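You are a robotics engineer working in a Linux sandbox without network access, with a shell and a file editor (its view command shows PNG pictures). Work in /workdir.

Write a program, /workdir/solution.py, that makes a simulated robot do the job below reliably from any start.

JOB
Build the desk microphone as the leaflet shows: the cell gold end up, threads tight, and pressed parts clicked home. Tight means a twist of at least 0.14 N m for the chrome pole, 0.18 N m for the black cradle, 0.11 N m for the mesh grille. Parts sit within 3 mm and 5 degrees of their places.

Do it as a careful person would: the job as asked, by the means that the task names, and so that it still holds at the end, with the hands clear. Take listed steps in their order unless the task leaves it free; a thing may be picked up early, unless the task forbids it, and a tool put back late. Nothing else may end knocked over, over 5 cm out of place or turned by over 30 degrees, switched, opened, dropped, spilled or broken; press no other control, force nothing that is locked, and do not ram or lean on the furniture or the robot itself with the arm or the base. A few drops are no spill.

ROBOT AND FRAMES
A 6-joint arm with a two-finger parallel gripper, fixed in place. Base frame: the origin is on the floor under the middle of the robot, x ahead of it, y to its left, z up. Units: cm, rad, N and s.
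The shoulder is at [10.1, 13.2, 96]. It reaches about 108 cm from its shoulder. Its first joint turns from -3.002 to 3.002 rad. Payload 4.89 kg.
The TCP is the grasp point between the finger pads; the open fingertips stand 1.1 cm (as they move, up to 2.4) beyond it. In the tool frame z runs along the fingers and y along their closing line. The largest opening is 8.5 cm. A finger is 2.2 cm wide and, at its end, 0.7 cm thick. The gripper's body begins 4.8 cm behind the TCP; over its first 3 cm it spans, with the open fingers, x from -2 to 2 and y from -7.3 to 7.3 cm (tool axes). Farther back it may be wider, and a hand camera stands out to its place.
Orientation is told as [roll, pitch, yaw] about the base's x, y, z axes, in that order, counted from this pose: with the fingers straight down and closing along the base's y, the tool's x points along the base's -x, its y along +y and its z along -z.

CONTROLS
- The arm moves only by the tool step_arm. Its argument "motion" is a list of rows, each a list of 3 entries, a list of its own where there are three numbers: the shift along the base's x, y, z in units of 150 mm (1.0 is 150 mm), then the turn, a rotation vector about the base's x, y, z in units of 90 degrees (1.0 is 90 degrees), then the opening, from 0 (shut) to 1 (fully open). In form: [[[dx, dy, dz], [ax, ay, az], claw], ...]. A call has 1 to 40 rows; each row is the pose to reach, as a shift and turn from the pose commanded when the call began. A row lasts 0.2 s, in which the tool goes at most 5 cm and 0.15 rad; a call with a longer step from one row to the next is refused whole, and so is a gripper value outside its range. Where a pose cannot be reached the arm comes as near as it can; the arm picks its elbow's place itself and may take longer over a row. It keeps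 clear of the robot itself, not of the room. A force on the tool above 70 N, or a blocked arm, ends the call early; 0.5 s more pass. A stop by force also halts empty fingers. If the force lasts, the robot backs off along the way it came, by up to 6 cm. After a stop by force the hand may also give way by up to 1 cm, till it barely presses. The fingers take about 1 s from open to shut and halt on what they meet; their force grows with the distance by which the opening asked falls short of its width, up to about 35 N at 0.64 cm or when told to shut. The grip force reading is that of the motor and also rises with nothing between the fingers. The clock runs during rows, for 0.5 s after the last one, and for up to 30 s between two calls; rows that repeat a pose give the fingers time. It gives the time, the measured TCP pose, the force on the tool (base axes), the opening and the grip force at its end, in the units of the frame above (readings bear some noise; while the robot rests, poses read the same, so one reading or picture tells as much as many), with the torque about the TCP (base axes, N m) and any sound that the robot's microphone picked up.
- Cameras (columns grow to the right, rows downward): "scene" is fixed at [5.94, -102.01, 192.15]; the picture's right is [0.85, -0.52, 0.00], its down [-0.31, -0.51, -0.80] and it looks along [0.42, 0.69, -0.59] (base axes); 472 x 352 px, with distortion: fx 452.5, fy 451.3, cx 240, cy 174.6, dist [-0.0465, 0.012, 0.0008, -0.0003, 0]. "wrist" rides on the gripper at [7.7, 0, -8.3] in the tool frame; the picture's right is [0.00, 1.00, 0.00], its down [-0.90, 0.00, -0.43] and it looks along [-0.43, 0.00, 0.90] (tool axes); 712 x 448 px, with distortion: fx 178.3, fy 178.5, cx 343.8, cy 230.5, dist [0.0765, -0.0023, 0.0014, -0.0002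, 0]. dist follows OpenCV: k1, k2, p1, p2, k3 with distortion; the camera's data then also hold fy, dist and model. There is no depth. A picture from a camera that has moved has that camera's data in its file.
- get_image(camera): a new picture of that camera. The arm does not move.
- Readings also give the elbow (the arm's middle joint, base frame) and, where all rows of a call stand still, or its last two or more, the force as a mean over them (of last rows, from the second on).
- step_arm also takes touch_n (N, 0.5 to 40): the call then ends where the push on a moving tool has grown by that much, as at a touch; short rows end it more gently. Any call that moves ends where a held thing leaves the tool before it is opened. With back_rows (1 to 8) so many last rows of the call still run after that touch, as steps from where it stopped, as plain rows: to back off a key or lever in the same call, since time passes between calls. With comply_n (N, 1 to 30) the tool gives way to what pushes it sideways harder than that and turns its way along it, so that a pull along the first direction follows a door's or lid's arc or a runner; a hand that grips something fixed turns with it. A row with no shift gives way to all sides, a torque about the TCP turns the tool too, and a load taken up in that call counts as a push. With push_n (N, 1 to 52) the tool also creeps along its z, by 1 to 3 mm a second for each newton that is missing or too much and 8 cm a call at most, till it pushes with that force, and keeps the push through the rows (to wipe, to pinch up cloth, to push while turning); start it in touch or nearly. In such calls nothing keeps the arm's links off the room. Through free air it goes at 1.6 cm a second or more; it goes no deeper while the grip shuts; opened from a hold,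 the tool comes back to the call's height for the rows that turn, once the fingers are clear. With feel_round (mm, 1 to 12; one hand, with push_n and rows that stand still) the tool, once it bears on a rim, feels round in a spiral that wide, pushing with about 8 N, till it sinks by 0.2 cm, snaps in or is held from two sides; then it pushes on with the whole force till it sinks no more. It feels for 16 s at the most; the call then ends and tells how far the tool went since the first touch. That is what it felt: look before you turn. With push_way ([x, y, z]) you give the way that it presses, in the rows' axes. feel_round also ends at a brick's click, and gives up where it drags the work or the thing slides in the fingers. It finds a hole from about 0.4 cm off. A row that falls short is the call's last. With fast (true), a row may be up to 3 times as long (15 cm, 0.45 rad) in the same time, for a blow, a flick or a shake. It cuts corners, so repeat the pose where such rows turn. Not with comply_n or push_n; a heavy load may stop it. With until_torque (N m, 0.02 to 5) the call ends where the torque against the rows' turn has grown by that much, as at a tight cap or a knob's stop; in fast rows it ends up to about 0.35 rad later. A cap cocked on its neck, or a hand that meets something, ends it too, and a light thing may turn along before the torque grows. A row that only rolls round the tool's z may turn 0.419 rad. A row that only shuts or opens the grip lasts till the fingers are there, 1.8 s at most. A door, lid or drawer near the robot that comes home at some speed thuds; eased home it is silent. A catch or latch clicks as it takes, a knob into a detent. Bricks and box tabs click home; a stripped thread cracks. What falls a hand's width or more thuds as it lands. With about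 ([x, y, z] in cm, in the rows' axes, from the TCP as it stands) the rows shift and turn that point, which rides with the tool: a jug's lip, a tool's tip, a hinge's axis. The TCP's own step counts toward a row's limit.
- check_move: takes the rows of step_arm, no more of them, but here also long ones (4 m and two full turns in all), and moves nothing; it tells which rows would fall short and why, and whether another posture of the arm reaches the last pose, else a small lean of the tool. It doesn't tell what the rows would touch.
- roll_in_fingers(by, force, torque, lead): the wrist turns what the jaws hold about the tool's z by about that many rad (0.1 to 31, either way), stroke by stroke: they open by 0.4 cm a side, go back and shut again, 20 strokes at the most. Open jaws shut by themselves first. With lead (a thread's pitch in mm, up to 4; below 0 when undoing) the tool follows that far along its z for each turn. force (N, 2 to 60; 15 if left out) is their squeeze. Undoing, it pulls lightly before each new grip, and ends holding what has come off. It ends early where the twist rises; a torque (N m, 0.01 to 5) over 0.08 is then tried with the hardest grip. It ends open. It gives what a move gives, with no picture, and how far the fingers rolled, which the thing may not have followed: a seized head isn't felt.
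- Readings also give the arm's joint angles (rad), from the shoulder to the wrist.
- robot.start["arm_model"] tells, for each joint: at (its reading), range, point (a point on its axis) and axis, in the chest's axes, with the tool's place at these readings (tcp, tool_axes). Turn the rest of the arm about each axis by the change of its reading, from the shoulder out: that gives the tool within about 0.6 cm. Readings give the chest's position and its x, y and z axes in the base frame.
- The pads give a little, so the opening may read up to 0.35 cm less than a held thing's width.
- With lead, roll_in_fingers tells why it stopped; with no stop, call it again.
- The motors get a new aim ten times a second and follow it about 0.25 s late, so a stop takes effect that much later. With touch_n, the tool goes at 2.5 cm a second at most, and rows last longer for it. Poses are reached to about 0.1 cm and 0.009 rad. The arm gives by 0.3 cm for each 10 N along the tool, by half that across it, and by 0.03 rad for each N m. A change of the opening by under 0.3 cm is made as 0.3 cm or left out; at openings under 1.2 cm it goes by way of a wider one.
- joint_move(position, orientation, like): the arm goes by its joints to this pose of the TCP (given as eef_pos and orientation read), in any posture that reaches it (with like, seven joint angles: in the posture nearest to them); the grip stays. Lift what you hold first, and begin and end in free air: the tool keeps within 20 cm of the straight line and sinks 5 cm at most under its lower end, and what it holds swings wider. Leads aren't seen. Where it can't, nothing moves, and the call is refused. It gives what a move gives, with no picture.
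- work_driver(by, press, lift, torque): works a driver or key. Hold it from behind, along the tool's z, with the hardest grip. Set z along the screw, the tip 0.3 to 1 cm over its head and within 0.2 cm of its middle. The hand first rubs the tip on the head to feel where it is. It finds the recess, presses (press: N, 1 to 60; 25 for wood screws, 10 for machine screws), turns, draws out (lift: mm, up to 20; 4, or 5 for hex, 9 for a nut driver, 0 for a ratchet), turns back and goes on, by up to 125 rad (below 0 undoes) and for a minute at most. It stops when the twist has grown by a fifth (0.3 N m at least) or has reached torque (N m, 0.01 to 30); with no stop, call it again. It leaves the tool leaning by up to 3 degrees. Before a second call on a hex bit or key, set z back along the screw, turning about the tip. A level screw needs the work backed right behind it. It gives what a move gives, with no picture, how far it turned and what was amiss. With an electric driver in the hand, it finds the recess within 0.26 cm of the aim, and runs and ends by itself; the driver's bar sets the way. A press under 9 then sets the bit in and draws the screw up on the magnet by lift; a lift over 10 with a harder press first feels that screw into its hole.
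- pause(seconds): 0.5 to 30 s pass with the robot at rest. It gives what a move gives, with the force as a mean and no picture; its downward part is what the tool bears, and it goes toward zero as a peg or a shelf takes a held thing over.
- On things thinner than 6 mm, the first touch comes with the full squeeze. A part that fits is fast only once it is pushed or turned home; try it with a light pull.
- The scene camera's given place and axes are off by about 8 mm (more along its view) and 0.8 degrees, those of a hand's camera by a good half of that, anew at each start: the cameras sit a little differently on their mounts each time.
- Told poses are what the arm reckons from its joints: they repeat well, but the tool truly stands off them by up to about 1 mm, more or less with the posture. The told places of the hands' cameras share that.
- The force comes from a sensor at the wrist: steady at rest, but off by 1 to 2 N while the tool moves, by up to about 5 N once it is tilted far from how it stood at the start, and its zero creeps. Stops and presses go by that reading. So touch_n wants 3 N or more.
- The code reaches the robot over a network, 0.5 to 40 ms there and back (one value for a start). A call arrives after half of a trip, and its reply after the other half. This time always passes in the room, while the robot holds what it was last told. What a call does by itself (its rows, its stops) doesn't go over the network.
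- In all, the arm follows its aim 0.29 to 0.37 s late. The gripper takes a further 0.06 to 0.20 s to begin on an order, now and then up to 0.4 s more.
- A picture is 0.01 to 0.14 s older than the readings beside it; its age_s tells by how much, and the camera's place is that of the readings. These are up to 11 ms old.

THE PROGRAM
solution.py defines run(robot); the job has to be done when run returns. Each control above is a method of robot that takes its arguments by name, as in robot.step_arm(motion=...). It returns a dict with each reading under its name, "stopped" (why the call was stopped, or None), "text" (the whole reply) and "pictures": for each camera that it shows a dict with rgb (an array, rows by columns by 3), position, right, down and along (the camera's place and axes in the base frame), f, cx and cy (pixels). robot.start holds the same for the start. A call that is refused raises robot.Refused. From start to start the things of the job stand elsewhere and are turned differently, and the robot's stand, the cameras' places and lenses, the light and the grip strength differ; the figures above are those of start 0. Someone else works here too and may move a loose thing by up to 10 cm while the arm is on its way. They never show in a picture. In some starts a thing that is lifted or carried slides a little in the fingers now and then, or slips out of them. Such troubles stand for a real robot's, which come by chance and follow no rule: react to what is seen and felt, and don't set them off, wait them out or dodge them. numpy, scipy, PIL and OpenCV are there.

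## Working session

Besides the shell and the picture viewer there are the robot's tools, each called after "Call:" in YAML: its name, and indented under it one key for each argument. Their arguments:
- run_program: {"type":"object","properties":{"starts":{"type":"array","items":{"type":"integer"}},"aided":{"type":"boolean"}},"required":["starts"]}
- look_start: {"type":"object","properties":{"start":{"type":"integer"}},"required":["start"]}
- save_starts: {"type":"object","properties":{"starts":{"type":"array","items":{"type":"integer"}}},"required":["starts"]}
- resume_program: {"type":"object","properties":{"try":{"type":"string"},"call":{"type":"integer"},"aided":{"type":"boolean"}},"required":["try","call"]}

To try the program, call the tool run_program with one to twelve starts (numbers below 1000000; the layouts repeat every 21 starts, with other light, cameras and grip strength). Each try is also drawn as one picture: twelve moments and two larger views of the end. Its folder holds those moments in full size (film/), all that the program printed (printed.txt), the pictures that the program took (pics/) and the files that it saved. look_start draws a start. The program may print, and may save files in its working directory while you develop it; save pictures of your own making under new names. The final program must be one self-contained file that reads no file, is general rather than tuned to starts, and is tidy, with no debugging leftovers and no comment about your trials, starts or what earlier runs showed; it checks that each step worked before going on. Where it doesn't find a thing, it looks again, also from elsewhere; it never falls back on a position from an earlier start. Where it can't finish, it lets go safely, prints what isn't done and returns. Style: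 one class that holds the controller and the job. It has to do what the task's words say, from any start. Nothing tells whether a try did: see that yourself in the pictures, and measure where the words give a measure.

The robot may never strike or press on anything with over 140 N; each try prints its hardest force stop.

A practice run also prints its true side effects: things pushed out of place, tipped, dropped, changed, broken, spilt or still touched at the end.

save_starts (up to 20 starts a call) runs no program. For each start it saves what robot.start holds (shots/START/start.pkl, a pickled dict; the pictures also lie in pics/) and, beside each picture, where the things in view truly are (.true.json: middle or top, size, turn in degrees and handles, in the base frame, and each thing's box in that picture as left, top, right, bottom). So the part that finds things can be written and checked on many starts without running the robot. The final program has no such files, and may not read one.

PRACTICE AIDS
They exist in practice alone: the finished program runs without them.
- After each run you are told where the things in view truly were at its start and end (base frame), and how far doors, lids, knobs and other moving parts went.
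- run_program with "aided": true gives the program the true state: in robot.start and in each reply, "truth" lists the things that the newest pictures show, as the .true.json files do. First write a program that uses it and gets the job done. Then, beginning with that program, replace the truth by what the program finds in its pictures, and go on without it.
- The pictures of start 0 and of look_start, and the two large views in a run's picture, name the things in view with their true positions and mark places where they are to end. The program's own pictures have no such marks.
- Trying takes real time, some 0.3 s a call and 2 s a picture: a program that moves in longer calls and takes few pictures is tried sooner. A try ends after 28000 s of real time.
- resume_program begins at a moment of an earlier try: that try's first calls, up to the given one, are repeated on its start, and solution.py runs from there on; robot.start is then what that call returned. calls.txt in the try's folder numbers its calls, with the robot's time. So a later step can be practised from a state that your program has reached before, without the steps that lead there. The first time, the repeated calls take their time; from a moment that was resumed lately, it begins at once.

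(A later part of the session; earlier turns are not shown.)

```bash
cd /workdir; cat src/c_cam.py src/d_fit.py
```

```text
# ---------------------------------------------------------------- pictures

def project(view, points):
    """Pixels of points in the base frame."""
    local = ((points - view.at[:3, 3]) @ view.at[:3, :3]).astype(np.float32)
    depth = np.maximum(local[..., 2], 1e-3)
    x, y = np.clip(local[..., 0] / depth, -3, 3), np.clip(local[..., 1] / depth, -3, 3)
    k1, k2, p1, p2, k3 = view.dist
    r2 = x * x + y * y
    gain = 1 + r2 * (k1 + r2 * (k2 + r2 * k3)) + 2 * (p1 * y + p2 * x)
    fx, fy, cx, cy = view.lens
    return np.stack([fx * (x * gain + p2 * r2) + cx, fy * (y * gain + p1 * r2) + cy], -1)


def sight_lines(view, pixels):
    """Directions of pixels in the camera's frame."""
    fx, fy, cx, cy = view.lens
    flat = cv2.undistortPointsIter(np.reshape(pixels, (-1, 1, 2)).astype(float), np.array([[fx, 0, cx], [0, fy, cy], [0, 0, 1]]),
                                   np.array(view.dist), None, None, (3, 40, 1e-8))[:, 0]
    return np.c_[flat, np.ones(len(flat))]


def sample(image, pixels):
    """Bilinear values of an image, zero outside it."""
    flat = pixels.reshape(-1, 2).astype(np.float32)
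    rows = np.r_[flat, np.zeros((1024 - len(flat) % 1024, 2), np.float32)].reshape(-1, 1024, 2)
    values = cv2.remap(image, rows, None, cv2.INTER_LINEAR).reshape((-1,) + image.shape[2:])
    return values[:len(flat)].reshape(pixels.shape[:-1] + image.shape[2:])


def hidden(view, points, solids):
    """Which points lie behind one of the solids."""
    way = view.at[:3, 3] - points
    reach, way = length(way), unit(way)
    gone, behind = np.full(len(points), 0.3), np.zeros(len(points), bool)
    for _ in range(16):
        free = distance(solids, points + way * np.minimum(gone, reach)[:, None])
        behind |= free < -0.08
        gone += np.maximum(free, 0.35)
    return behind


def outline(view, body, at):
    """Which crease samples of a body show as lines in the picture."""
    eye = (view.at[:3, 3] - at[:3, 3]) @ at[:3, :3]
    way = eye - body.creases[:, :3]
    one, other = (np.einsum('ij,ij->i', way, body.creases[:, k:k + 3]) > 0 for k in (6, 9))
    return (one != other) | (one & other & (body.creases[:, 13] > 0))


def on_table(view, pixels):
    way = sight_lines(view, pixels) @ view.at[:3, :3].T
    return view.at[:3, 3] + way * ((TABLE - view.at[2, 3]) / np.minimum(way[:, 2], -1e-3))[:, None]


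def covered(view, clouds):
    """Which pixels lie within the outline of one of the clouds of points."""
    mask = np.zeros(view.rgb.shape[:2], np.uint8)
    for points in clouds:
        points = points[(points - view.at[:3, 3]) @ view.at[:3, 2] > 1]
        if len(points):
            cv2.fillConvexPoly(mask, cv2.convexHull(np.round(project(view, points)).astype(np.int32)), 1)
    return mask > 0


def mask_hand(view, margin):
    """Marks the pixels that the gripper leaves open."""
    corners = unit(np.array([way for way in product((-1, 0, 1), repeat=3) if any(way)], float))
    balls = hand_balls(view.opening)[:-2]
    view.open = np.float32(~covered(view, carry(view.tool, balls[:, None, :3] + corners * (balls[:, 3, None, None] + margin))))


def explained(view, things):
    """A picture in which the colours that known things account for speak for nothing else."""
    colours = view.colours.copy()
    for name, at in things.items():
        body, motley = SHAPES[name], name in ('leaflet', 'fern', 'pen pot')
        inside = covered(view, map(edge_points, placed(body.solids if name == 'leaflet' else body.bulk, at)))
        chances = [log_chance(colours[inside, :3], k) - motley for k in (range(len(LOOKS)) if motley else body.finishes)]
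        colours[inside, 3] = np.max([colours[inside, 3], *chances], 0)
    return SimpleNamespace(**{**vars(view), 'colours': colours})


def develop(view, is_top):
    """Expresses a picture's colours relative to the wooden top, which cancels exposure and colour cast."""
    rgb = cv2.GaussianBlur(view.rgb.astype(np.float32), (0, 0), 0.7)
    pixels = np.mgrid[4:rgb.shape[1]:8, 4:rgb.shape[0]:8].reshape(2, -1).T
    seen = sample(rgb, pixels)
    wooden = uncovered(view, pixels) & (seen[:, 0] > 1.15 * seen[:, 2]) & (seen[:, 0] < 1.55 * seen[:, 1]) & (seen[:, 0] > 45)
    top = wooden & is_top(on_table(view, pixels))
    rgb /= np.median(seen[next((choice for choice in (top, wooden) if choice.sum() > 30), slice(None))], 0) + 1e-3
    grey = rgb.mean(2, keepdims=True)
    view.tones = grey / np.float32(np.sqrt(3)) + 2 * (rgb - grey)
    colours = np.log(rgb + .08) - np.float32(np.log(1.08))
    colours = colours @ np.float32([[1 / 3, 1, -.5], [1 / 3, 0, 1], [1 / 3, -1, -.5]])
    usual = sum((.7 if name == 'wood' else .3 / len(LOOKS)) * np.exp(log_chance(colours, k)) for k, name in enumerate(LOOKS))
    view.colours = np.dstack([colours, np.log(usual)])


def log_chance(colours, finish):
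    look = np.float32(list(LOOKS.values()))[finish]
    off = (colours - look[..., :3]) / look[..., 3:]
    return -4 * np.log1p(np.einsum('...i,...i->...', off, off) / 5) - np.log(look[..., 3:].prod(-1))


def uncovered(view, pixels):
    return sample(view.open, pixels) > 0.99


# ---------------------------------------------------------------- finding things

EDGE_STEP, EDGE_WORTH = 0.3, 12.0
# The tilts in degrees at which a part can come to rest, besides upright. The shield's disc lies flat or stands on edge.
ON_EDGE = 79
TILTS = {'pole': [90], 'ring': [90], 'cradle': [90, 180, 54], 'barrel': [90, 180], 'cell': [90, 180], 'capsule': [90, 180],
         'grille': [90, 180], 'shield': [90, ON_EDGE]}


def likeness(view, pixels, finish):
    """Log odds that pixels show the given finishes."""
    seen = sample(view.colours, pixels)
    return np.clip(log_chance(seen[..., :3], finish) - seen[..., 3], -3, 3)


def faces_seen(view, faces, poses):
    """The places of face samples, the pixels that each covers and its finish. Chrome that mirrors the top can't be seen."""
    points, normals = carry(poses, faces[:, :3]), faces[:, 3:6] @ np.swapaxes(poses[..., :3, :3], -1, -2)
    way = view.at[:3, 3] - points
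    facing, finish = np.sum(way * normals, -1), faces[:, 7].astype(int)
    mirrors = np.isin(finish, METALS) & (2 * facing * normals[..., 2] < way[..., 2])
    area = faces[:, 6] * np.maximum(facing, 0) / length(way) ** 3 * view.lens[0] ** 2 * ~(mirrors & (finish == METALS[0]))
    return points, area, np.where(mirrors, FINISHES.index('mirror'), finish)


def marks(view, body, at, solids, count, rng):
    """Samples of the faces and lines of a body that a picture should show, with their weights."""
    solids = solids + placed(body.solids, at)

    def choose(rows, shown):
        shown = np.flatnonzero(shown)
        rows = rows[rng.permutation(shown)[:count]]
        points = carry(at, rows[:, :3])
        keep = uncovered(view, project(view, points)) & ~hidden(view, points, solids)
        return rows[keep], points[keep], len(shown) / max(len(rows), 1)

    faces, _, share = choose(body.faces, faces_seen(view, body.faces, at)[1] > 0)
    _, area, finish = faces_seen(view, faces, at)
    area *= share
    lines, points, share = choose(body.creases, outline(view, body, at))
    along = (project(view, points + .05 * lines[:, 3:6] @ at[:3, :3].T) - project(view, points)) / .05
    return SimpleNamespace(view=view, faces=faces[:, :3], finish=finish, area=area, lines=lines[:, :3],
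                           across=unit(along)[:, ::-1] * [1, -1], span=share * lines[:, 12] * length(along))


def agreement(seen, poses, reach=1.0):
    """How well the colours and the lines of a picture agree with a body at each of the poses."""
    view = seen.view
    colours = likeness(view, project(view, carry(poses, seen.faces)), seen.finish) @ seen.area
    pixels = project(view, carry(poses, seen.lines))
    step = length(sample(view.tones, pixels + reach * seen.across) - sample(view.tones, pixels - reach * seen.across))
    return colours, (step / (step + EDGE_STEP)) @ seen.span


def freedoms(shifts=(), turns=()):
    return np.array([np.r_[shift, 0, 0, 0] for shift in shifts] + [np.r_[0, 0, 0, vector] for vector in turns])


def on_top(shift, yaw):
    """The freedom of a thing that rests on the top."""
    return freedoms([shift * X, shift * Y], [yaw * Z])


def middle(body, at):
    return at[..., :3, 3] + body.height / 2 * at[..., :3, 2]


def fit(views, body, at, freedom, solids=(), count=160, rounds=10):
    """The pose near a guess that agrees best with the pictures.

    Each row of freedom is a likely error of the guess: a shift and a turn about the body's middle.
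    """
    rng = np.random.default_rng(0)
    pivot, best, spread = middle(body, at), np.zeros(len(freedom)), np.eye(len(freedom))

    def moved(amounts):
        change = amounts @ freedom
        axes = turn(change[..., 3:])
        return pose(pivot + change[..., :3] - axes @ pivot, axes) @ at

    seen = [marks(view, body, at, list(solids), count, rng) for view in views]
    for stage in range(rounds):
        if stage == rounds // 2:
            seen = [marks(view, body, moved(best), list(solids), count, rng) for view in views]
        tries = rng.multivariate_normal(np.zeros(len(best)), spread, 10 * len(best) + 10)
        tries = np.clip(best + np.r_[tries, -tries], -4, 4)
        poses, reach = moved(tries), 2.0 if stage < rounds // 3 else 1.0
        score = sum(colours + EDGE_WORTH / reach * lines for colours, lines in (agreement(one, poses, reach) for one in seen))
        elite = tries[np.argsort(-score)[:len(tries) // 7]]
        spread = .25 * spread + .75 * (elite - best).T @ (elite - best) / len(elite)
        best = elite.mean(0)
    at = moved(best)
    colours, lines = np.sum([agreement(one, at) for one in seen], 0)
    area, span = sum(one.area.sum() for one in seen), sum(one.span.sum() for one in seen)
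    colour, sharpness = colours / max(area, 1), lines / max(span, 1)
    return SimpleNamespace(at=at, score=colours + EDGE_WORTH * lines, area=area, colour=colour, lines=sharpness,
                           quality=colour + 8 * sharpness)


def rests(name, yaws):
    """The ways in which a thing can rest over the origin, upright first and then on its side, each in so many turns as matter."""
    body, ways = SHAPES[name], []
    for tilt in [0] + TILTS.get(name, []):
        axes = about(Y, tilt * DEGREE) @ about(Z, np.pi / 2 * (tilt == ON_EDGE))
        sunk = -.8 if name == 'shield' and not tilt else (body.creases[:, :3] @ axes[2]).min() * bool(tilt)
        ways.append(spins(yaws if tilt % 180 or name in ('block', 'books', 'shield') else 1) @ pose((-body.heart * axes[0, 2], 0, -sunk), axes))
    return ways


def ground(spots, things):
    """Frames on what would bear a part over spots of the top: the top itself, the books, the block or the base's slope."""
    frames = pose(spots)
    for name in things.keys() & {'books', 'block'}:
        frames[distance(placed(SHAPES[name].solids, things[name]), spots + Z) < 0, 2, 3] += SHAPES[name].height
    if 'base' in things:
        out = spots - things['base'][:3, 3]
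        on = length(out) < SHAPES['base'].radius
        frames[on] = pose(spots[on] + np.outer(1.91 - .187 * length(out[on]), Z), turn(.185 * np.cross(Z, unit(out[on]))))
    return frames


def candidates(views, name, frames, solids):
    """Resting poses of a thing on those frames where the pictures show its colours and nothing else is."""
    body, poses = SHAPES[name], []
    around = about(Z, np.arange(4) * np.pi / 2) @ X * (body.radius + 1.5)

    def shows(view, points):
        pixels = project(view, points)
        return uncovered(view, pixels) * np.max([likeness(view, pixels, k) for k in body.finishes], 0)

    for way in rests(name, 16):
        hearts = carry(frames @ way[0], body.heart * Z[None])
        promise = sum(shows(view, hearts)[:, 0] - shows(view, hearts + around).mean(1) / 3 for view in views)
        poses.extend((frames[np.argsort(-promise)[:6000 // len(way)], None] @ way).reshape(-1, 4, 4))
    gaps = distance(solids, carry(np.array(poses), np.r_[[0 * Z], body.faces[::len(body.faces) // 16, :3]]))
    return np.array(poses)[(np.sum(gaps[:, 1:] < -.3, 1) < 3) & (gaps[:, 0] > -1.3)]


def varied(poses, body, most):
    """The leading poses, but only so many that point one way in one hand's breadth of the top."""
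    counts, keep = {}, []
    for kind in map(tuple, np.c_[middle(body, poses)[:, :2] // 5, np.round(poses[:, :3, 2] * 1.3)]):
        counts[kind] = counts.get(kind, 0) + 1
        keep.append(counts[kind] <= most)
    return poses[np.array(keep, bool)]


def search(views, body, poses, solids, count=12):
    """Fits that start from the likeliest of many rough poses, each placed or turned unlike those before it."""
    rng, found = np.random.default_rng(0), []

    def colour_score(view):
        points, area, finish = faces_seen(view, faces, poses)
        pixels = project(view, points)
        return np.sum(area / faces[:, 6] * uncovered(view, pixels) * (likeness(view, pixels, finish) + .6), 1)

    for samples in (30, 200):
        faces = body.faces[rng.choice(len(body.faces), samples, p=body.faces[:, 6] / body.faces[:, 6].sum())]
        poses = varied(poses[np.argsort(-sum(map(colour_score, views)))], body, 12)[:1000]
    while len(poses) and len(found) < count:
        found.append(fit(views, body, poses[0], on_top(.4 + body.radius / 20, .15), solids, 100, 6))
        poses = poses[(length(middle(body, poses) - middle(body, poses[0])) > 3) | (poses[:, :3, 2] @ poses[0, :3, 2] < .6)]
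    return found


def spots_on(at, half_depth, half_width, step):
    """A grid of points about the origin of a level frame."""
    return carry(at, np.mgrid[-half_depth:half_depth:step, -half_width:half_width:step, 0:1].reshape(3, -1).T)


def bareness(views, points):
    """Mean log odds that the pictures show bare wood at points of the top."""
    seen = [(uncovered(view, pixels), likeness(view, pixels, 0)) for view in views for pixels in [project(view, points)]]
    return (sum(shown * odds for shown, odds in seen) - 1) / (sum(shown for shown, _ in seen) + .3)


def find_top(views, leaflet):
    """The wooden top as a flat box, from the steps in the pictures at its front edge and ends."""
    frames = leaflet @ pose(-15 * X, about(Z, np.arange(-.2, .2, .015)))
    maps = bareness(views, spots_on(frames, 30, 90, .5)).reshape(-1, 120, 360)
    across = maps[:, :, 100:280].mean(2)
    k, front = np.unravel_index(np.argmax(across[:, 2:60] - across[:, :58]), (len(frames), 58))
    right, left = np.flatnonzero(np.percentile(maps[k, front + 3:front + 25], 70, axis=0) > -1.3)[[0, -1]] / 2 - 90
    front, back = (front + 1) / 2 - 30, 25
    return solid(frames[k] @ pose(((front + back) / 2, (left + right) / 2, 0)), (back - front) / 2, 0, (left - right) / 2)


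def calibrated(views, things, mount):
    """The hand camera's offset from its told place that makes the pictures of things agree."""
    names, sightings = list(things), []
    for view, (k, name) in product(views, enumerate(names)):
        body, at = SHAPES[name], things[name]
        others = [one for other in names if other != name for one in placed(SHAPES[other].solids, things[other])]
        way = middle(body, at) - view.at[:3, 3]
        across = unit(np.cross(way, view.at[:3, 1]))
        found = fit([view], body, at, freedoms([.25 * across, .25 * unit(np.cross(way, across))]), others, rounds=8)
        whole = faces_seen(view, body.faces, at)[1].sum()
        if found.area > .7 * whole and found.colour > .8:
            sightings.append((view.told, unit((middle(body, found.at) - view.at[:3, 3]) @ view.at[:3, :3]), k))
    if len(sightings) < 12:
        return mount
    told, ways, which = (np.array(column) for column in zip(*sightings))
    places = np.array([middle(SHAPES[name], things[name]) for name in names])

    def misses(x):
        eyes = told @ pose(x[:3], turn(x[3:6]))
        points = places + np.c_[x[6:].reshape(-1, 2), np.zeros(len(names))]
        seen = unit(np.einsum('ni,nij->nj', points[which] - eyes[:, :3, 3], eyes[:, :3, :3]))
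        return np.r_[(seen - ways).ravel() / .002, x[:3] / .5, x[3:6] / .01, x[6:]]

    x = least_squares(misses, np.zeros(6 + 2 * len(names)), loss='soft_l1').x
    return pose(x[:3], turn(x[3:6]))
```

```bash
cd /workdir; cat src/e_plan.py
```

```text
# ---------------------------------------------------------------- the parts and how to hold them

OPEN, GAPE, LIFT, SLIDE, MARGIN = 8.5, 1.7, 3.0, 3.5, 0.3


def spec(width, stretch, tip, seat, loose, fixing, tight=0.0, probe=0.0):
    """What the hand has to know of a part.

    width, stretch: the width by which it is held, and the stretch of its axis that has this width
    tip: the height of the fingertips on it when it is held from above
    seat, loose: the height of its foot over the top when it is fixed, and how far above that it rests before
    tight: the least twist for its thread
    probe: the opening at which the fingertips touch its top
    """
    return SimpleNamespace(width=width, stretch=stretch, tip=tip, seat=seat, loose=loose, fixing=fixing, tight=tight, probe=probe)


PARTS = {
    'pole': spec(2.2, (0, 6), 2.6, 2.2, .6, 'screw', tight=.14),
    'ring': spec(3.2, (0, .9), .2, 8.2, 0, 'lay', probe=1.8),
    'cradle': spec(4.8, (1.4, 4.2), 1.3, 9.1, .6, 'screw', tight=.18, probe=3.6),
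    'barrel': spec(3.8, (.3, 6.9), 3.2, 10.9, .15, 'press'),
    'cell': spec(1.4, (0, 5), 3.7, 15.5, .3, 'lay'),
    'capsule': spec(2.8, (0, 3), .5, 18.7, .15, 'press'),
    'grille': spec(4.3, (0, 4.2), .6, 17.85, .4, 'screw', tight=.11),
    'shield': spec(1.6, (1.4, 4.4), 2.0, 1.7, .25, 'press'),
}
ROUND = [name for name in PARTS if name != 'shield']


def seat(name):
    """A part's place in the frame of the base."""
    return pose(PARTS[name].seat * Z + SOCKET * (name == 'shield'))


def stack(names):
    """The model of the base with the named parts on its axis."""
    bodies = [(SHAPES['base'], 0)] + [(SHAPES[name], PARTS[name].seat) for name in names]
    pieces = [[np.c_[rows[:, :3] + height * Z, rows[:, 3:]] for rows in (body.faces, body.creases)] for body, height in bodies]
    solids = [one for body, height in bodies for one in placed(body.solids, pose(height * Z))]
    return shape(pieces, solids, SHAPES['base'].radius, max(body.height + height for body, height in bodies))


def upright(at):
    return at[..., 2, 2] > .995


def grasp(name, pitch, height, depth):
    """The tool's pose in a part's frame with the fingertips so deep past that height of its axis."""
    axes = hand_axes(0, pitch)
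    return pose(height * Z + (depth - fingertip(PARTS[name].width)) * axes[:, 2], axes)


@lru_cache(2)
def grasps(name, pitches):
    """The ways to hold a part at those pitches to either side, all round it, and how firm each is."""
    part, found = PARTS[name], []
    axis, body = np.outer(np.arange(*part.stretch, .05), Z), hand_balls(part.width)
    body = body[body[:, 3] > .8]
    radii = body[:, 3] - .15 + .08 * np.maximum(length(body[:, :3]) - 6, 0)
    for pitch, height, depth in product(np.union1d(pitches, np.negative(pitches)), np.linspace(part.stretch[0], part.stretch[1] + 1.5, 11),
                                        (-1.8, -1.3, -.8, -.5, -.2, .1, .4, .8, 1.3, 2)):
        tool = grasp(name, pitch * DEGREE, height, depth)
        across, _, along = (carry(np.linalg.inv(tool), axis) - fingertip(part.width) * Z).T
        pinched = axis[(abs(across) < PAD_HALF_WIDTH - .3) & (along < 0) & (along > -PAD_LENGTH), 2]
        if .05 * len(pinched) > min(.9, .5 * np.ptp(part.stretch)) and np.all(
                distance(SHAPES[name].solids, carry(drawn_back(tool, [0, 1.5, 3]), body[:, :3])) > radii):
            found.append((tool, .5 * min(.05 * len(pinched), 2.8) - .15 * abs(pinched.mean() - np.mean(part.stretch)) + .2 * min(depth, 1)))
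    tools, firmness = map(np.array, zip(*found))
    return (spins(48)[:, None] @ tools).reshape(-1, 4, 4), np.tile(firmness, 48)


# ---------------------------------------------------------------- planning

def room(tools, opening, solids, load=np.zeros((0, 3))):
    """The least clearance of arm, hand and load (points in the tool frame) at each tool pose; negative where it won't do.

    The hand's balls grow with their distance from the fingers. The gap to the top, which is well known, counts threefold,
    and the joints' leeway counts as a gap too.
    """
    joints, hand = joints_for(tools), hand_balls(opening)
    points = np.r_[hand[:, :3], load]
    radii = np.r_[hand[:, 3] + .05 * np.maximum(length(hand[:, :3]) - 5, 0), np.zeros(len(load))]
    result = np.minimum(20 * leeway(joints), 3 * np.min(tools[..., 2, :3] @ points.T + tools[..., 2, 3:] - radii - TABLE, -1))
    usable = result > -1
    arm = arm_at(joints[usable])[1]
    arm_gaps = np.minimum(distance(solids, arm), arm[..., 2] - TABLE) - ARM_RADII
    for point in load[length(load) > 9][::4]:
        arm_gaps[:, :-5] = np.minimum(arm_gaps, length(arm - carry(tools[usable], point[None])) - ARM_RADII)[:, :-5]
    gaps = distance(solids, carry(tools[usable], points)) - radii
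    result[usable] = np.minimum(result[usable], np.minimum(gaps.min(-1), arm_gaps.min(-1)))
    return result


def drawn_back(tools, by):
    return tools @ pose(np.multiply.outer(-np.asarray(by, float), Z))


def lead(name, holds):
    """How far the open hand has to draw back from a grasp to be clear of the part."""
    points = carry(np.linalg.inv(holds), SHAPES[name].faces[::37, :3])
    return np.max(np.where(abs(points[..., 0]) < 2, fingertip(PARTS[name].width) - points[..., 2], 0), -1) + 1.5


def clear_of(name, hold, tool):
    """The pose to which the open hand draws back from a grasp, as far as the reach allows."""
    return first_in_reach(drawn_back(tool, lead(name, hold) - np.arange(0, 1.2, .2)))


def room_to_handle(name, at, holds, solids):
    """The clearance for the open hand to come and go along its fingers, and for the shut hand to go up and down."""
    tools, width = at @ holds, PARTS[name].width
    result = np.where((tools[:, 2, 2] < -.25) & (abs(tools[:, 2, 1]) < .3), 9.0, -9.0)
    leads = np.zeros(len(tools))
    leads[result > 0] = lead(name, holds[result > 0] if holds.ndim == 3 else holds)
    for back, up, gape in ((0, 0, 0), (0, 0, GAPE), (0, LIFT, 0), (.35, 0, GAPE), (.7, 0, GAPE), (1, 0, GAPE)):
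        usable = result > 0
        if not usable.any():
            break
        there = shifted(drawn_back(tools[usable], back * leads[usable]), up * Z)
        arm = carry(np.broadcast_to(np.linalg.inv(at), tools.shape)[usable], arm_at(joints_for(there))[1] - up * Z)
        result[usable] = np.min([result[usable], room(there, width + gape, solids), np.min(distance(SHAPES[name].solids, arm) - ARM_RADII, -1)], 0)
    return result


def plan_centring(name, at, solids):
    """Two grasps from above, a quarter turn apart, that centre a standing part in the fingers, and the room that they leave."""
    holds = pose(0 * Z, about(Z, -heading(at[:3, 0]))) @ spins(24) @ grasp(name, 0, PARTS[name].tip, 0)
    gaps, rolls = np.minimum(room_to_handle(name, at, holds, solids), 1.5), joints_for(at @ holds)[:, 5]
    pairs = [[k, (k + 6) % 24] for k in range(24) if abs(rolls[k] - rolls[(k + 6) % 24]) < 2]
    best = max(pairs, key=lambda pair: gaps[pair].sum() + 3 * gaps[pair].min() - .1 * abs(rolls[pair[1]]))
    return holds[best], gaps[best].min() * upright(at)


def nudged(name, at):
    """A part's pose and, if it lies, those into which the fingers roll or turn it as they come down and shut, with their costs."""
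    centre, aside = at[:3, 3] + np.mean(PARTS[name].stretch) * at[:3, 2], unit(np.cross(at[:3, 2], Z))
    for roll, swing in product((0, -.5, .5, -1, 1), (0, -.25, .25, -.5, .5)) if abs(at[2, 2]) < .7 else [(0, 0)]:
        axes = about(Z, swing)
        yield pose(centre + roll * (GAPE / 2 + PARTS[name].width / 6) * aside - axes @ centre, axes) @ at, abs(roll) + 3 * abs(swing)


def plan_transfer(name, at, pitches, goals, costs, solids, whim):
    """How to take a part to one of the goals: its pose once it is held, the grasp and the goal; or None.

    Each row of goals has its cost. The whim gives random numbers that vary the choice.
    """
    def ease(tools, gaps):
        worth = np.interp(gaps, (0, MARGIN, 1.2), (-6, .6, 2.4)) + tools[:, 2, 2] ** 2 - 3 * abs(tools[:, 2, 1])
        return np.where(gaps > 0, worth, -np.inf)

    holds, firmness = grasps(name, pitches)
    goals, costs = goals.reshape(-1, 4, 4), np.repeat(costs + whim(len(costs)), goals.shape[1])
    options, best, best_worth, tried = [], None, -np.inf, {}
    for start, cost in sorted(nudged(name, at), key=lambda nudge: nudge[1]):
        gaps = room_to_handle(name, start, holds, solids)
        worths = firmness + ease(start @ holds, gaps) + whim(len(holds)) - cost
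        options += [(worths[k], start, holds[k]) for k in np.flatnonzero(gaps > 0)]
        if gaps.max() > 2 * MARGIN:
            break
    for worth, start, hold in sorted(options, key=lambda option: -option[0]):
        if not len(goals) or worth + 3.4 - costs.min() <= best_worth:
            break
        lean = (*np.round(hold[:3, 2], 1), hold[2, 0] > 0)
        tried[lean] = tried.get(lean, 0) + 1
        if tried[lean] <= max(3, 40 // len(goals)):
            total = worth + ease(goals @ hold, room_to_handle(name, goals, hold, solids)) - costs
            total -= .3 * abs(joints_for(goals @ hold) - joints_for(start @ hold)).max(-1)
            if total.max() > best_worth:
                best, best_worth = (start, hold, goals[total.argmax()]), total.max()
    return best


def rotation_between(start, end):
    return Rotation.from_matrix(np.reshape(end[..., :3, :3] @ np.swapaxes(start[..., :3, :3], -1, -2), (-1, 3, 3))).as_rotvec()


def straight(start, end, step, angle_step=.12):
    """Poses at even steps along a line, the end included."""
    shift, swing = end[:3, 3] - start[:3, 3], rotation_between(start, end)[0]
    count = int(max(length(shift) / step, length(swing) / angle_step)) + 1
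    share = np.arange(1, count + 1)[:, None] / count
    return pose(start[:3, 3] + share * shift, turn(share * swing) @ start[:3, :3])


def through(stations, taut):
    """Tool poses, a row's step apart, as the joints go evenly from station to station. If taut, the TCP goes straight."""
    poses = []
    for start, end in zip(stations, stations[1:]):
        fine = arm_at(np.linspace(start, end, 9))[0]
        steps = max(length(np.diff(fine[:, :3, 3], axis=0)).max() / 2.5, length(rotation_between(fine[:-1], fine[1:])).max() / .125)
        leg = arm_at(np.linspace(start, end, int(8 * steps) + 2))[0]
        if taut:
            leg[:, :3, 3] = np.linspace(leg[0, :3, 3], leg[-1, :3, 3], len(leg))
        poses.extend(leg[1:])
    return np.array(poses)


def way_out(tool, clearance, rng):
    """Joint angles along a way up from between things, each step to where there is most room."""
    stations = []
    for _ in range(24):
        steps = rng.normal(size=(80, 6))
        tries = pose(tool[:3, 3] + .6 * steps[:, :3] + Z, turn(steps[:, 3:] * [.04, .04, .07]) @ tool[:3, :3])
        tool = tries[np.argmax(np.minimum(clearance(tries), 4) + .15 * steps[:, 2] - .03 * length(steps) ** 2)]
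        stations.append(joints_for(tool))
    return stations


def route(start, goal, clearance, cruise, rng, risk=None):
    """A clear way between tool poses, or None: that of least risk, or else one as little above the cruising height as can be."""
    ends = np.array([start, goal])
    inward, heights = unit((SHOULDER - ends[:, :3, 3]) * [1, 1, 0]), ends[:, 2, 3]

    def plain_ways():
        if heights.min() > cruise or length((goal - start)[:3, 3]) < 5:
            yield []
        for back, up in sorted(product((0, -5, 6, 14, 24), (0, 3, 7, 12, 18, 25, 32)), key=lambda way: 2 * abs(way[0]) + way[1]):
            for levels in (max(*heights, cruise), np.maximum(heights, cruise)):
                yield joints_for(shifted(ends, np.outer(levels - heights + up, Z) + back * inward))
        yield []

    def winding_ways():
        outs = [way_out(end, clearance, rng) for end in ends]
        for first, second in sorted(product((2, 5, 10, 16, 24), repeat=2), key=sum):
            yield outs[0][:first] + outs[1][:second][::-1]
        for back, up in product((8, 20), (0, 12)):
            between = shifted(arm_at(np.array([outs[0][-1], outs[1][-1]]))[0], up * Z + back * inward)
            yield outs[0] + list(joints_for(between)) + outs[1][::-1]

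    at_ends, best, least = clearance(ends), None, np.inf
    for ways in (plain_ways, winding_ways, winding_ways, winding_ways) * bool(at_ends[1] > -.4):
        options = (through([joints_for(start), *way, joints_for(goal)], taut)
                   for way in ways() if all(leeway(joints) > 0 for joints in way) for taut in (False, True))
        for poses in sorted(options, key=risk) if risk else options:
            cost = risk(poses) if risk else 1
            if cost >= least:
                return best
            gaps, ramp = clearance(poses), np.min(at_ends + .2 * length(poses[:, None, :3, 3] - ends[:, :3, 3]), 1) - .25
            cost *= 1 + np.max(np.minimum(ramp, 2) - gaps, initial=0) ** 2
            if cost < least and np.all(gaps > np.minimum(ramp, .4)):
                best, least = poses, cost
        if best is not None and ways is winding_ways:
            break
    return best
```

```bash
cd /workdir; sed -n 1,370p src/f_job.py
```

```text
# ---------------------------------------------------------------- the job

CAMERA = np.array([7.7, 0.0, -8.2])
# The camera's place in the leaflet's frame, and the hand's yaw and pitch in degrees.
VIEWPOINTS = [(-48, 6, 28, 0, 45), (-32, 32, 38, -10, 15), (-24, 34, 38, -70, 0), (-26, 22, 37, 0, -5), (-32, 5, 38, 0, 15),
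              (-26, -15, 38, 0, 0), (-32, -28, 38, 10, 15), (-24, -36, 38, 70, 0)]
SEARCH_ORDER = [('base', 'fern', 'books', 'cradle', 'capsule', 'ring'), ('shield', 'pen pot', 'block', 'barrel', 'grille', 'cell', 'pole')]
SHIELD_PITCHES = (38, 41, 45, 50, 55, 60, 66, 72)
ATTEMPTS = 8
DOWN = [0, 0, -1]


def plain_to_see(name, found, bar=2.2):
    """Whether a fit shows the thing; the microphone's parts have to show their lines as well as their colours."""
    return found.quality > bar and found.lines > .22 if name in ('base', *PARTS) else found.colour > .3


class Setback(Exception):
    """A step has not gone as planned."""


# Pictures that show too little can also leave a search without any result.
TROUBLES = Setback, ValueError, LookupError


class MicrophoneBuilder:
    """Drives the arm and builds the microphone, part by part."""

    def __init__(self, robot):
        self.robot, self.reply, self.rng = robot, robot.start, np.random.default_rng(0)
        self.opening = OPEN
        self.mount = np.eye(4)                          # the hand camera's offset from its told place
        self.top, self.walls = None, []
        self.things, self.built = {}, []
        self.leads = {}                                 # other places for each thing that has not been seen from close up
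        self.vacant = []                                # spots where the part whose turn it is was looked for in vain
        self.stands = []                                # the poses in which the block holds the shield
        self.held, self.hold, self.gripped = None, None, 0    # the part in the hand, the tool's pose in its frame, the opening on it
        self.offered, self.clicked, self.setbacks = False, False, 0    # how it stands with the part whose turn it is

    # ------------------------------------------------------------ moving

    @property
    def tool(self):
        return pose(self.reply['eef_pos'], Rotation.from_euler('xyz', self.reply['orientation']).as_matrix() @ hand_axes(0))

    def move(self, poses, still=3, **options):
        """Goes through tool poses in one call. Tells whether a touch or twist that was asked for has ended it."""
        tool, poses = self.tool, np.array([*poses] + [poses[-1]] * still)
        rows = zip((poses[:, :3, 3] - tool[:3, 3]) / 15, rotation_between(tool, poses) / (np.pi / 2))
        was_free = 'leant' not in self.reply['text']
        try:
            self.reply = self.robot.step_arm(motion=[[shift.tolist(), swing.tolist(), self.opening / OPEN] for shift, swing in rows], **options)
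        except self.robot.Refused as refusal:
            raise Setback(f'a move was refused: {refusal}')
        stop = self.reply['stopped'] or ''
        self.clicked |= self.offered and 'snap' in self.reply['text']
        if self.held and ('left the tool' in stop or self.reply['opening'] < self.gripped - .45):
            name, self.reply = self.held, self.robot.pause(seconds=.5)
            self.gripped = self.reply['opening']
            if self.gripped < self.opening + .3:
                self.offered, self.held = self.over_seat(), None
                self.forget(name)
            raise Setback(f'the {name} has slipped')
        if stop and (not options or 'blocked' in stop) or was_free and 'leant' in self.reply['text']:
            raise Setback(stop or 'the arm has met something')
        if not options and length((poses[-1] - self.tool)[:3, 3]) > 1:
            raise Setback('the arm has fallen short')
        return bool(stop)

    def follow(self, poses, rows=20, **options):
        """Goes through any number of poses, until something asked for ends it."""
        return any(self.move(poses[k:k + rows], **options) for k in range(0, len(poses), rows))

    def glide(self, goal):
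        self.follow(straight(self.tool, goal, 1.5))

    def settle(self, goal):
        """Goes to a pose close by and takes up what the play in the joints leaves of the move."""
        for _ in range(3):
            if length((goal - self.tool)[:3, 3]) > .04 or length((goal - self.tool)[:3, 2]) > .007:
                self.glide(goal)

    def feel_towards(self, goal, slow=1.5, force=4):
        """Goes straight to a pose, the last stretch slowly, and tells whether a touch has ended it."""
        way = (goal - self.tool)[:3, 3]
        near = shifted(goal, -unit(way) * min(slow, length(way)))
        return self.follow(np.r_[straight(self.tool, near, .45), straight(near, goal, .15)], 37, touch_n=force)

    def press(self, force):
        """Pushes slowly down on what the tool bears on, until the force is reached."""
        self.move(straight(self.tool, shifted(self.tool, -2.5 * Z), .07), touch_n=force)
        self.ease()

    def ease(self):
        """Lets the tool just bear on what is under it."""
        self.move([self.tool], 8, push_n=1.5, push_way=DOWN)

    def rolled(self, angle, step):
        """The poses, in stretches that suit a call, by which the tool turns about its own axis."""
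        count = int(abs(angle) / step) + 1
        for rows in np.array_split(np.arange(count), int(abs(angle) / min(2.4, 34 * step)) + 1):
            yield self.tool @ pose(0 * Z, about(Z, angle / count * np.arange(1, len(rows) + 1)))

    def grip(self, opening):
        self.opening = opening
        self.move([self.tool], 0)

    def obstacles(self, *but):
        return self.walls + [one for name, at in self.things.items() if name not in but for one in placed(SHAPES[name].bulk, at)]

    def peril(self, points):
        """How likely a part that is let fall from each point is to roll off the top."""
        return np.exp(distance([(*self.top[:3], 99)], points) / (2 + .4 * np.maximum(points[..., 2] - TABLE, 0)))

    def travel(self, goal, opening=None, avoid=()):
        """Goes to a pose through free air, setting the opening on the way. Room is left for a held part to slide."""
        solids, opening = self.obstacles(self.held) + list(avoid), self.opening if opening is None else opening
        widest = min(max(self.reply['opening'], opening), OPEN)
        load = carry(np.linalg.inv(self.hold), SHAPES[self.held].faces[::12, :3]) if self.held else jaw_space(widest)

        def clearance(tools):
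            gaps = room(tools, widest, solids + [solid(TABLE * Z, 300, .3)], load)
            if self.held:
                return np.minimum(gaps, np.maximum(distance(solids, carry(tools, load) - SLIDE * Z).min(-1) + 1.6, 1))
            return gaps

        def risk(tools):
            places = carry(tools, load.mean(0)[None])
            return np.sum(.05 + .015 * (places[..., 2] - TABLE) + self.peril(places))

        poses = route(self.tool, goal, clearance, 0 if self.held else TABLE + 12, self.rng, risk if self.held else None)
        if poses is None:
            raise Setback('there is no clear way')
        self.opening = opening
        self.follow(poses)

    # ------------------------------------------------------------ looking

    def look(self, is_top=None):
        picture = self.robot.get_image(camera='wrist')['pictures']['wrist']
        told = pose(picture['position'], np.column_stack([picture[key] for key in ('right', 'down', 'along')]))
        view = SimpleNamespace(rgb=picture['rgb'], told=told, at=told @ self.mount, dist=[float(k) for k in picture['dist']],
                               lens=[float(picture[key]) for key in ('f', 'fy', 'cx', 'cy')], tool=self.tool, opening=self.reply['opening'])
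        mask_hand(view, .15)
        develop(view, is_top or self.before_leaflet)
        return view

    def before_leaflet(self, points):
        ahead, aside, _ = carry(np.linalg.inv(self.things['leaflet']), points).T
        return (ahead > -29) & (ahead < -10) & (abs(aside) < 45)

    def screens(self, *but):
        """The solids that may hide something in a picture."""
        things = {**self.things, self.held: self.tool @ np.linalg.inv(self.hold)} if self.held else self.things
        return [one for name, at in things.items() if name not in but for one in placed(SHAPES[name].solids, at)]

    def find_leaflet(self):
        """Looks for the leaflet, which stands behind the parts, first where the room's camera is aimed."""
        camera = self.robot.start['pictures']['scene']
        aim = camera['position'] + (TABLE - camera['position'][2]) / camera['along'][2] * np.array(camera['along'])
        for swing in (0, .3, -.3, .7, -.7):
            spot = SHOULDER + about(Z, swing) @ (aim - SHOULDER)
            bearing = heading(spot - SHOULDER)
            self.travel(pose(SHOULDER + about(Z, bearing) @ [55, 0, 26], hand_axes(bearing, .45)), OPEN)
            view = self.look(lambda points: length(points - spot) < 25)
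            spots = spots_on(pose(spot, about(Z, bearing)) @ pose(20 * X), 30, 45, 2)
            poses = pose(spots[:, None], about(Z, bearing + np.arange(-.7, .7, .08))).reshape(-1, 4, 4)
            found = max(search([view], SHAPES['leaflet'], poses, []), key=lambda found: found.quality * found.area ** .2)
            found = fit([view], SHAPES['leaflet'], found.at, on_top(.7, .05))
            if found.colour > .4 and found.lines > .25:
                self.things['leaflet'] = found.at
                return
        raise Setback('the leaflet is not to be seen')

    def tour(self, offset):
        """Pictures of the whole top, taken from above everything on it."""
        leaflet, views = self.things['leaflet'], []
        for *place, yaw, pitch in VIEWPOINTS:
            tool = leaflet @ pose(place + offset, hand_axes(yaw * DEGREE, pitch * DEGREE)) @ pose(-CAMERA)
            while joints_for(tool)[2] < .35:
                tool = shifted(tool, unit((SHOULDER - tool[:3, 3]) * [1, 1, 0]))
            self.travel(tool, OPEN, [solid(leaflet @ pose(-12 * X), 22, 24.5, 90)] * bool(views))
            views.append(self.look())
        return views

    def survey(self, name):
        """Finds the top and everything on it but a part that may be on the base, and looks from elsewhere for what is missing."""
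        if 'leaflet' not in self.things:
            self.find_leaflet()
        skipped = [name] * (self.offered and name != 'shield')
        for offset in np.roll([[0, 0, 0], [4, 9, 0], [-3, -9, 0]], max(self.setbacks - 1, 0), 0):
            self.take_stock(self.tour(offset), skipped)
            if all(part in self.things or part in skipped for part in ('base', *PARTS)):
                return
        for needed in ('base', name):
            if needed not in (*self.things, *skipped):
                self.setbacks += ATTEMPTS // 3
                raise Setback(f'the {needed} is not to be seen')

    def take_stock(self, views, skipped):
        self.put('leaflet', self.refit('leaflet', views, .8).at)
        at, depth, width, _ = self.top = self.top or find_top(views, self.things['leaflet'])
        self.walls = [solid(at @ pose((depth + 20) * X), 20, 200, 200)] + [solid(at @ pose(side * (width + 19) * Y), 200, 200, 20) for side in (-1, 1)]
        for name in [name for name in self.things if name not in ('leaflet', *self.built)]:
            if name in skipped or not plain_to_see(name, self.refit(name, views, .2)):
                self.forget(name)
        for names in SEARCH_ORDER:
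            for name in names:
                if name not in (*self.things, *self.built, *skipped):
                    self.locate(name, views)
            small = {name: at for name, at in self.things.items() if name == 'base' or name in PARTS}
            self.mount = calibrated(views, small, self.mount)
            for view in views:
                view.at = view.told @ self.mount
                mask_hand(view, .1)
            for name in [name for name in self.things if name not in self.built]:
                self.put(name, self.refit(name, views, .2).at)

    def sightings(self, name, views, spots):
        """Places over spots of the top where the pictures may show a thing, the likeliest first."""
        body, others = SHAPES[name], {other: at for other, at in self.things.items() if other != name}
        views, frames = [explained(view, others) for view in views], ground(spots, others if name in ROUND else {})
        fits = search(views, body, candidates(views, name, frames, self.obstacles(name)), self.screens(name), 12 + 4 * self.setbacks)
        fits, places = sorted(fits, key=lambda found: -found.quality * found.area ** .2), []
        while fits and fits[0].quality > 1.2:
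            near = [length(middle(body, found.at) - middle(body, fits[0].at)) < 3 + body.height / 3 for found in fits]
            places.append(max(compress(fits, near), key=lambda found: found.score).at)
            fits = list(compress(fits, np.logical_not(near)))
        return places

    def locate(self, name, views):
        """Searches the whole top for a thing. Other places where it might be are kept as leads."""
        body, (at, depth, width, _) = SHAPES[name], self.top
        spots = spots_on(at, depth, width - 5, max(.6, body.radius / 4))
        if name == 'block' and 'shield' in self.things and upright(self.things['shield']):
            spots = spots[length(spots - self.things['shield'][:3, 3]) < 7]
        places = sorted(self.sightings(name, views, spots), key=lambda at: any(length(middle(body, at) - spot) < 4 for spot in self.vacant))
        if places:
            found = fit(views, body, places[0], on_top(.3 + body.radius / 50, .05), self.screens())
            if name in PARTS or plain_to_see(name, found):
                self.put(name, found.at)
                self.leads[name] = places[1:3]

    def put(self, name, at):
        """Notes where a thing is; what is built goes with the base."""
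        self.things[name] = at
        if name == 'base':
            self.things.update({part: at @ seat(part) for part in self.built})

    def forget(self, name):
        for lost in [name] + self.built * (name == 'base'):
            del self.things[lost]

    def refit(self, name, views, shift, yaw=.05):
        at = self.things[name]
        round_and_upright = name not in ('shield', 'block', 'books', 'leaflet') and abs(at[2, 2]) > .95
        return fit(views, SHAPES[name], at, on_top(shift, 0 if round_and_upright else yaw), self.screens(name))

    def confirm(self, name):
        """Makes sure by one more picture that a thing has not been moved."""
        views = [self.look()]
        here, near = self.refit(name, views, .04, .005), self.refit(name, views, .4)
        if not plain_to_see(name, here) or here.score < .62 * near.score:
            raise Setback(f'the {name} is not where it was')

    def overhead(self, at, height):
        """Poses of the tool all round an axis, so high over its foot, leaning as little as the reach allows."""
        leans = turn(np.outer(np.arange(0, .5, .04), unit(np.cross(at[:3, 3] - SHOULDER, Z) * [1, 1, 0])))
        return first_in_reach(pose(at[:3, 3] + height * Z, leans @ hand_axes(heading(at[:3, 3])))) @ spins(24)

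    def look_down(self, at, height):
        """Pictures of a standing thing from two opposite sides, which cancels the camera's errors."""
        tools, views = self.overhead(at, height + 4), []
        gaps, rolls = np.minimum(room(tools, OPEN, self.obstacles()), 2), joints_for(tools)[:, 5]
        first = np.argmax(np.minimum(gaps, np.roll(gaps, 12)) - .1 * abs(abs(rolls) - np.pi / 2) - .01 * abs(rolls - joints_for(self.tool)[5]))
        for tool in tools[[first, first - 12]]:
            self.travel(tool, OPEN)
            views.append(self.look())
        return views

    def examine(self, name):
        """Measures the axis of the base with what is built on it, and with the next part if that has been offered."""
        names = [self.built] + [self.built + [name]] * (self.offered and name != 'shield')
        for _ in range(3):
            base = self.things['base']
            views = self.look_down(base, stack(names[-1]).height)
            fits = max(([fit([view], stack(parts), base, on_top(.15, 0), self.screens('base', *names[-1]), 400) for view in views]
                        for parts in names), key=lambda pair: sum(found.score for found in pair))
            if not all(plain_to_see('base', found) for found in fits):
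                break
            self.put('base', np.mean([found.at for found in fits], 0))
            if length((self.things['base'] - base)[:3, 3]) < .35:
                return
        raise Setback('the base is not where it was')

    def study(self, point, away):
        """Slanting pictures of a point from up to three sides that lie far apart, or none if there is no room."""
        for further, pitch in [*product((0, 3, 7, 12), (.6, .4)), *product((3, 12, 20), (.85, .6))]:
            tools = drawn_back(pose(point) @ spins(24) @ pose(0 * Z, hand_axes(0, pitch)), away + further)
            tools = tools[room(tools, 6, self.obstacles(), jaw_space(6)) > 1.2]
            if len(tools) > 2:
                break
        else:
            return []
        sides = tools[:, :3, 2] * [1, 1, 0]
        apart = length(sides[:, None] - sides) ** .5
        trio = np.unravel_index(np.argmax(apart[:, :, None] + apart[:, None] + apart), apart.shape + (len(tools),))
        views = []
        for tool in sorted(tools[list(set(trio))], key=lambda tool: joints_for(tool)[5]):
            self.travel(tool, 6)
            views.append(self.look())
        return views

    def make_out(self, name, views):
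        """The pose of a part at or near its noted place as pictures from close up show it, or None.

        It rests flat on its ground, unless there is something to prop it up. The shield may rest in any way.
        """
        body, screens = SHAPES[name], self.screens(name)
        spots = spots_on(pose((*middle(body, self.things[name])[:2], TABLE)), 11, 11, .6)
        flat = [fit(views, body, at, on_top(.2, .05), screens) for at in [self.things[name], *self.sightings(name, views, spots)[:2]]]
        starts = [found.at for found in flat if name == 'shield' or gap(body, found.at, self.obstacles(name)) < .5]
        if name == 'shield':
            flat, starts = [], [at @ pose(0 * Z, about(Z, roll)) for at in starts for roll in (0, -.7, .7)]
        for size in (1, .5):
            propped = [fit(views, body, at, size * freedoms(.4 * np.eye(3), .15 * np.eye(3)), screens, rounds=14) for at in starts]
            starts = [found.at for found in propped]
        behind = shrunk(placed(SHAPES['leaflet'].bulk, self.things['leaflet']), 1)
        filled = self.screens(name, 'leaflet') + behind + [solid((TABLE - 9.3) * Z, 300, 9)]
        fits = [(share * found.score, found.at) for share, kind in ((1, flat), (.85, propped)) for found in kind
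                if plain_to_see(name, found, 3) and gap(body, found.at, filled) > -.4]
        return max(fits, key=lambda fit: fit[0], default=(0, None))[1]

    def inspect(self, name):
        """Looks at a part from close up. Where it has been moved it is followed, and where it is not there, so are the other leads."""
        body, leads = SHAPES[name], [self.things[name], *self.leads.pop(name, [])]
        for _ in range(5):
            self.things[name] = leads.pop(0)
            spot = middle(body, self.things[name])
            views = self.study(spot, 7)
            at = self.make_out(name, views) if views else None
            if at is not None and length(middle(body, at) - spot) < 3:
                return self.put(name, at)
            self.vacant.append(spot)
            leads[:0] = [at] * (at is not None)
            if not leads:
                break
        self.forget(name)
        raise Setback(f'the {name} is not where it was')

    def measure_shield(self, shift):
        """Measures the standing shield from above."""
        found = self.refit('shield', self.look_down(self.things['shield'], SHAPES['shield'].height), shift)
        if not plain_to_see('shield', found):
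            if not self.clicked:
                self.vacant.append(middle(SHAPES['shield'], self.things.pop('shield')))
            raise Setback('the shield is not where it was')
        return found.at

    def find_socket(self):
        """Finds which way the base is turned."""
        body, base = SHAPES['socket'], self.things['base']
        views, screens = self.study(base[:3, 3] + 2 * Z, 15), self.screens()
        if not views:
            raise Setback('there is no room to look at the base')

        def score(at):
```

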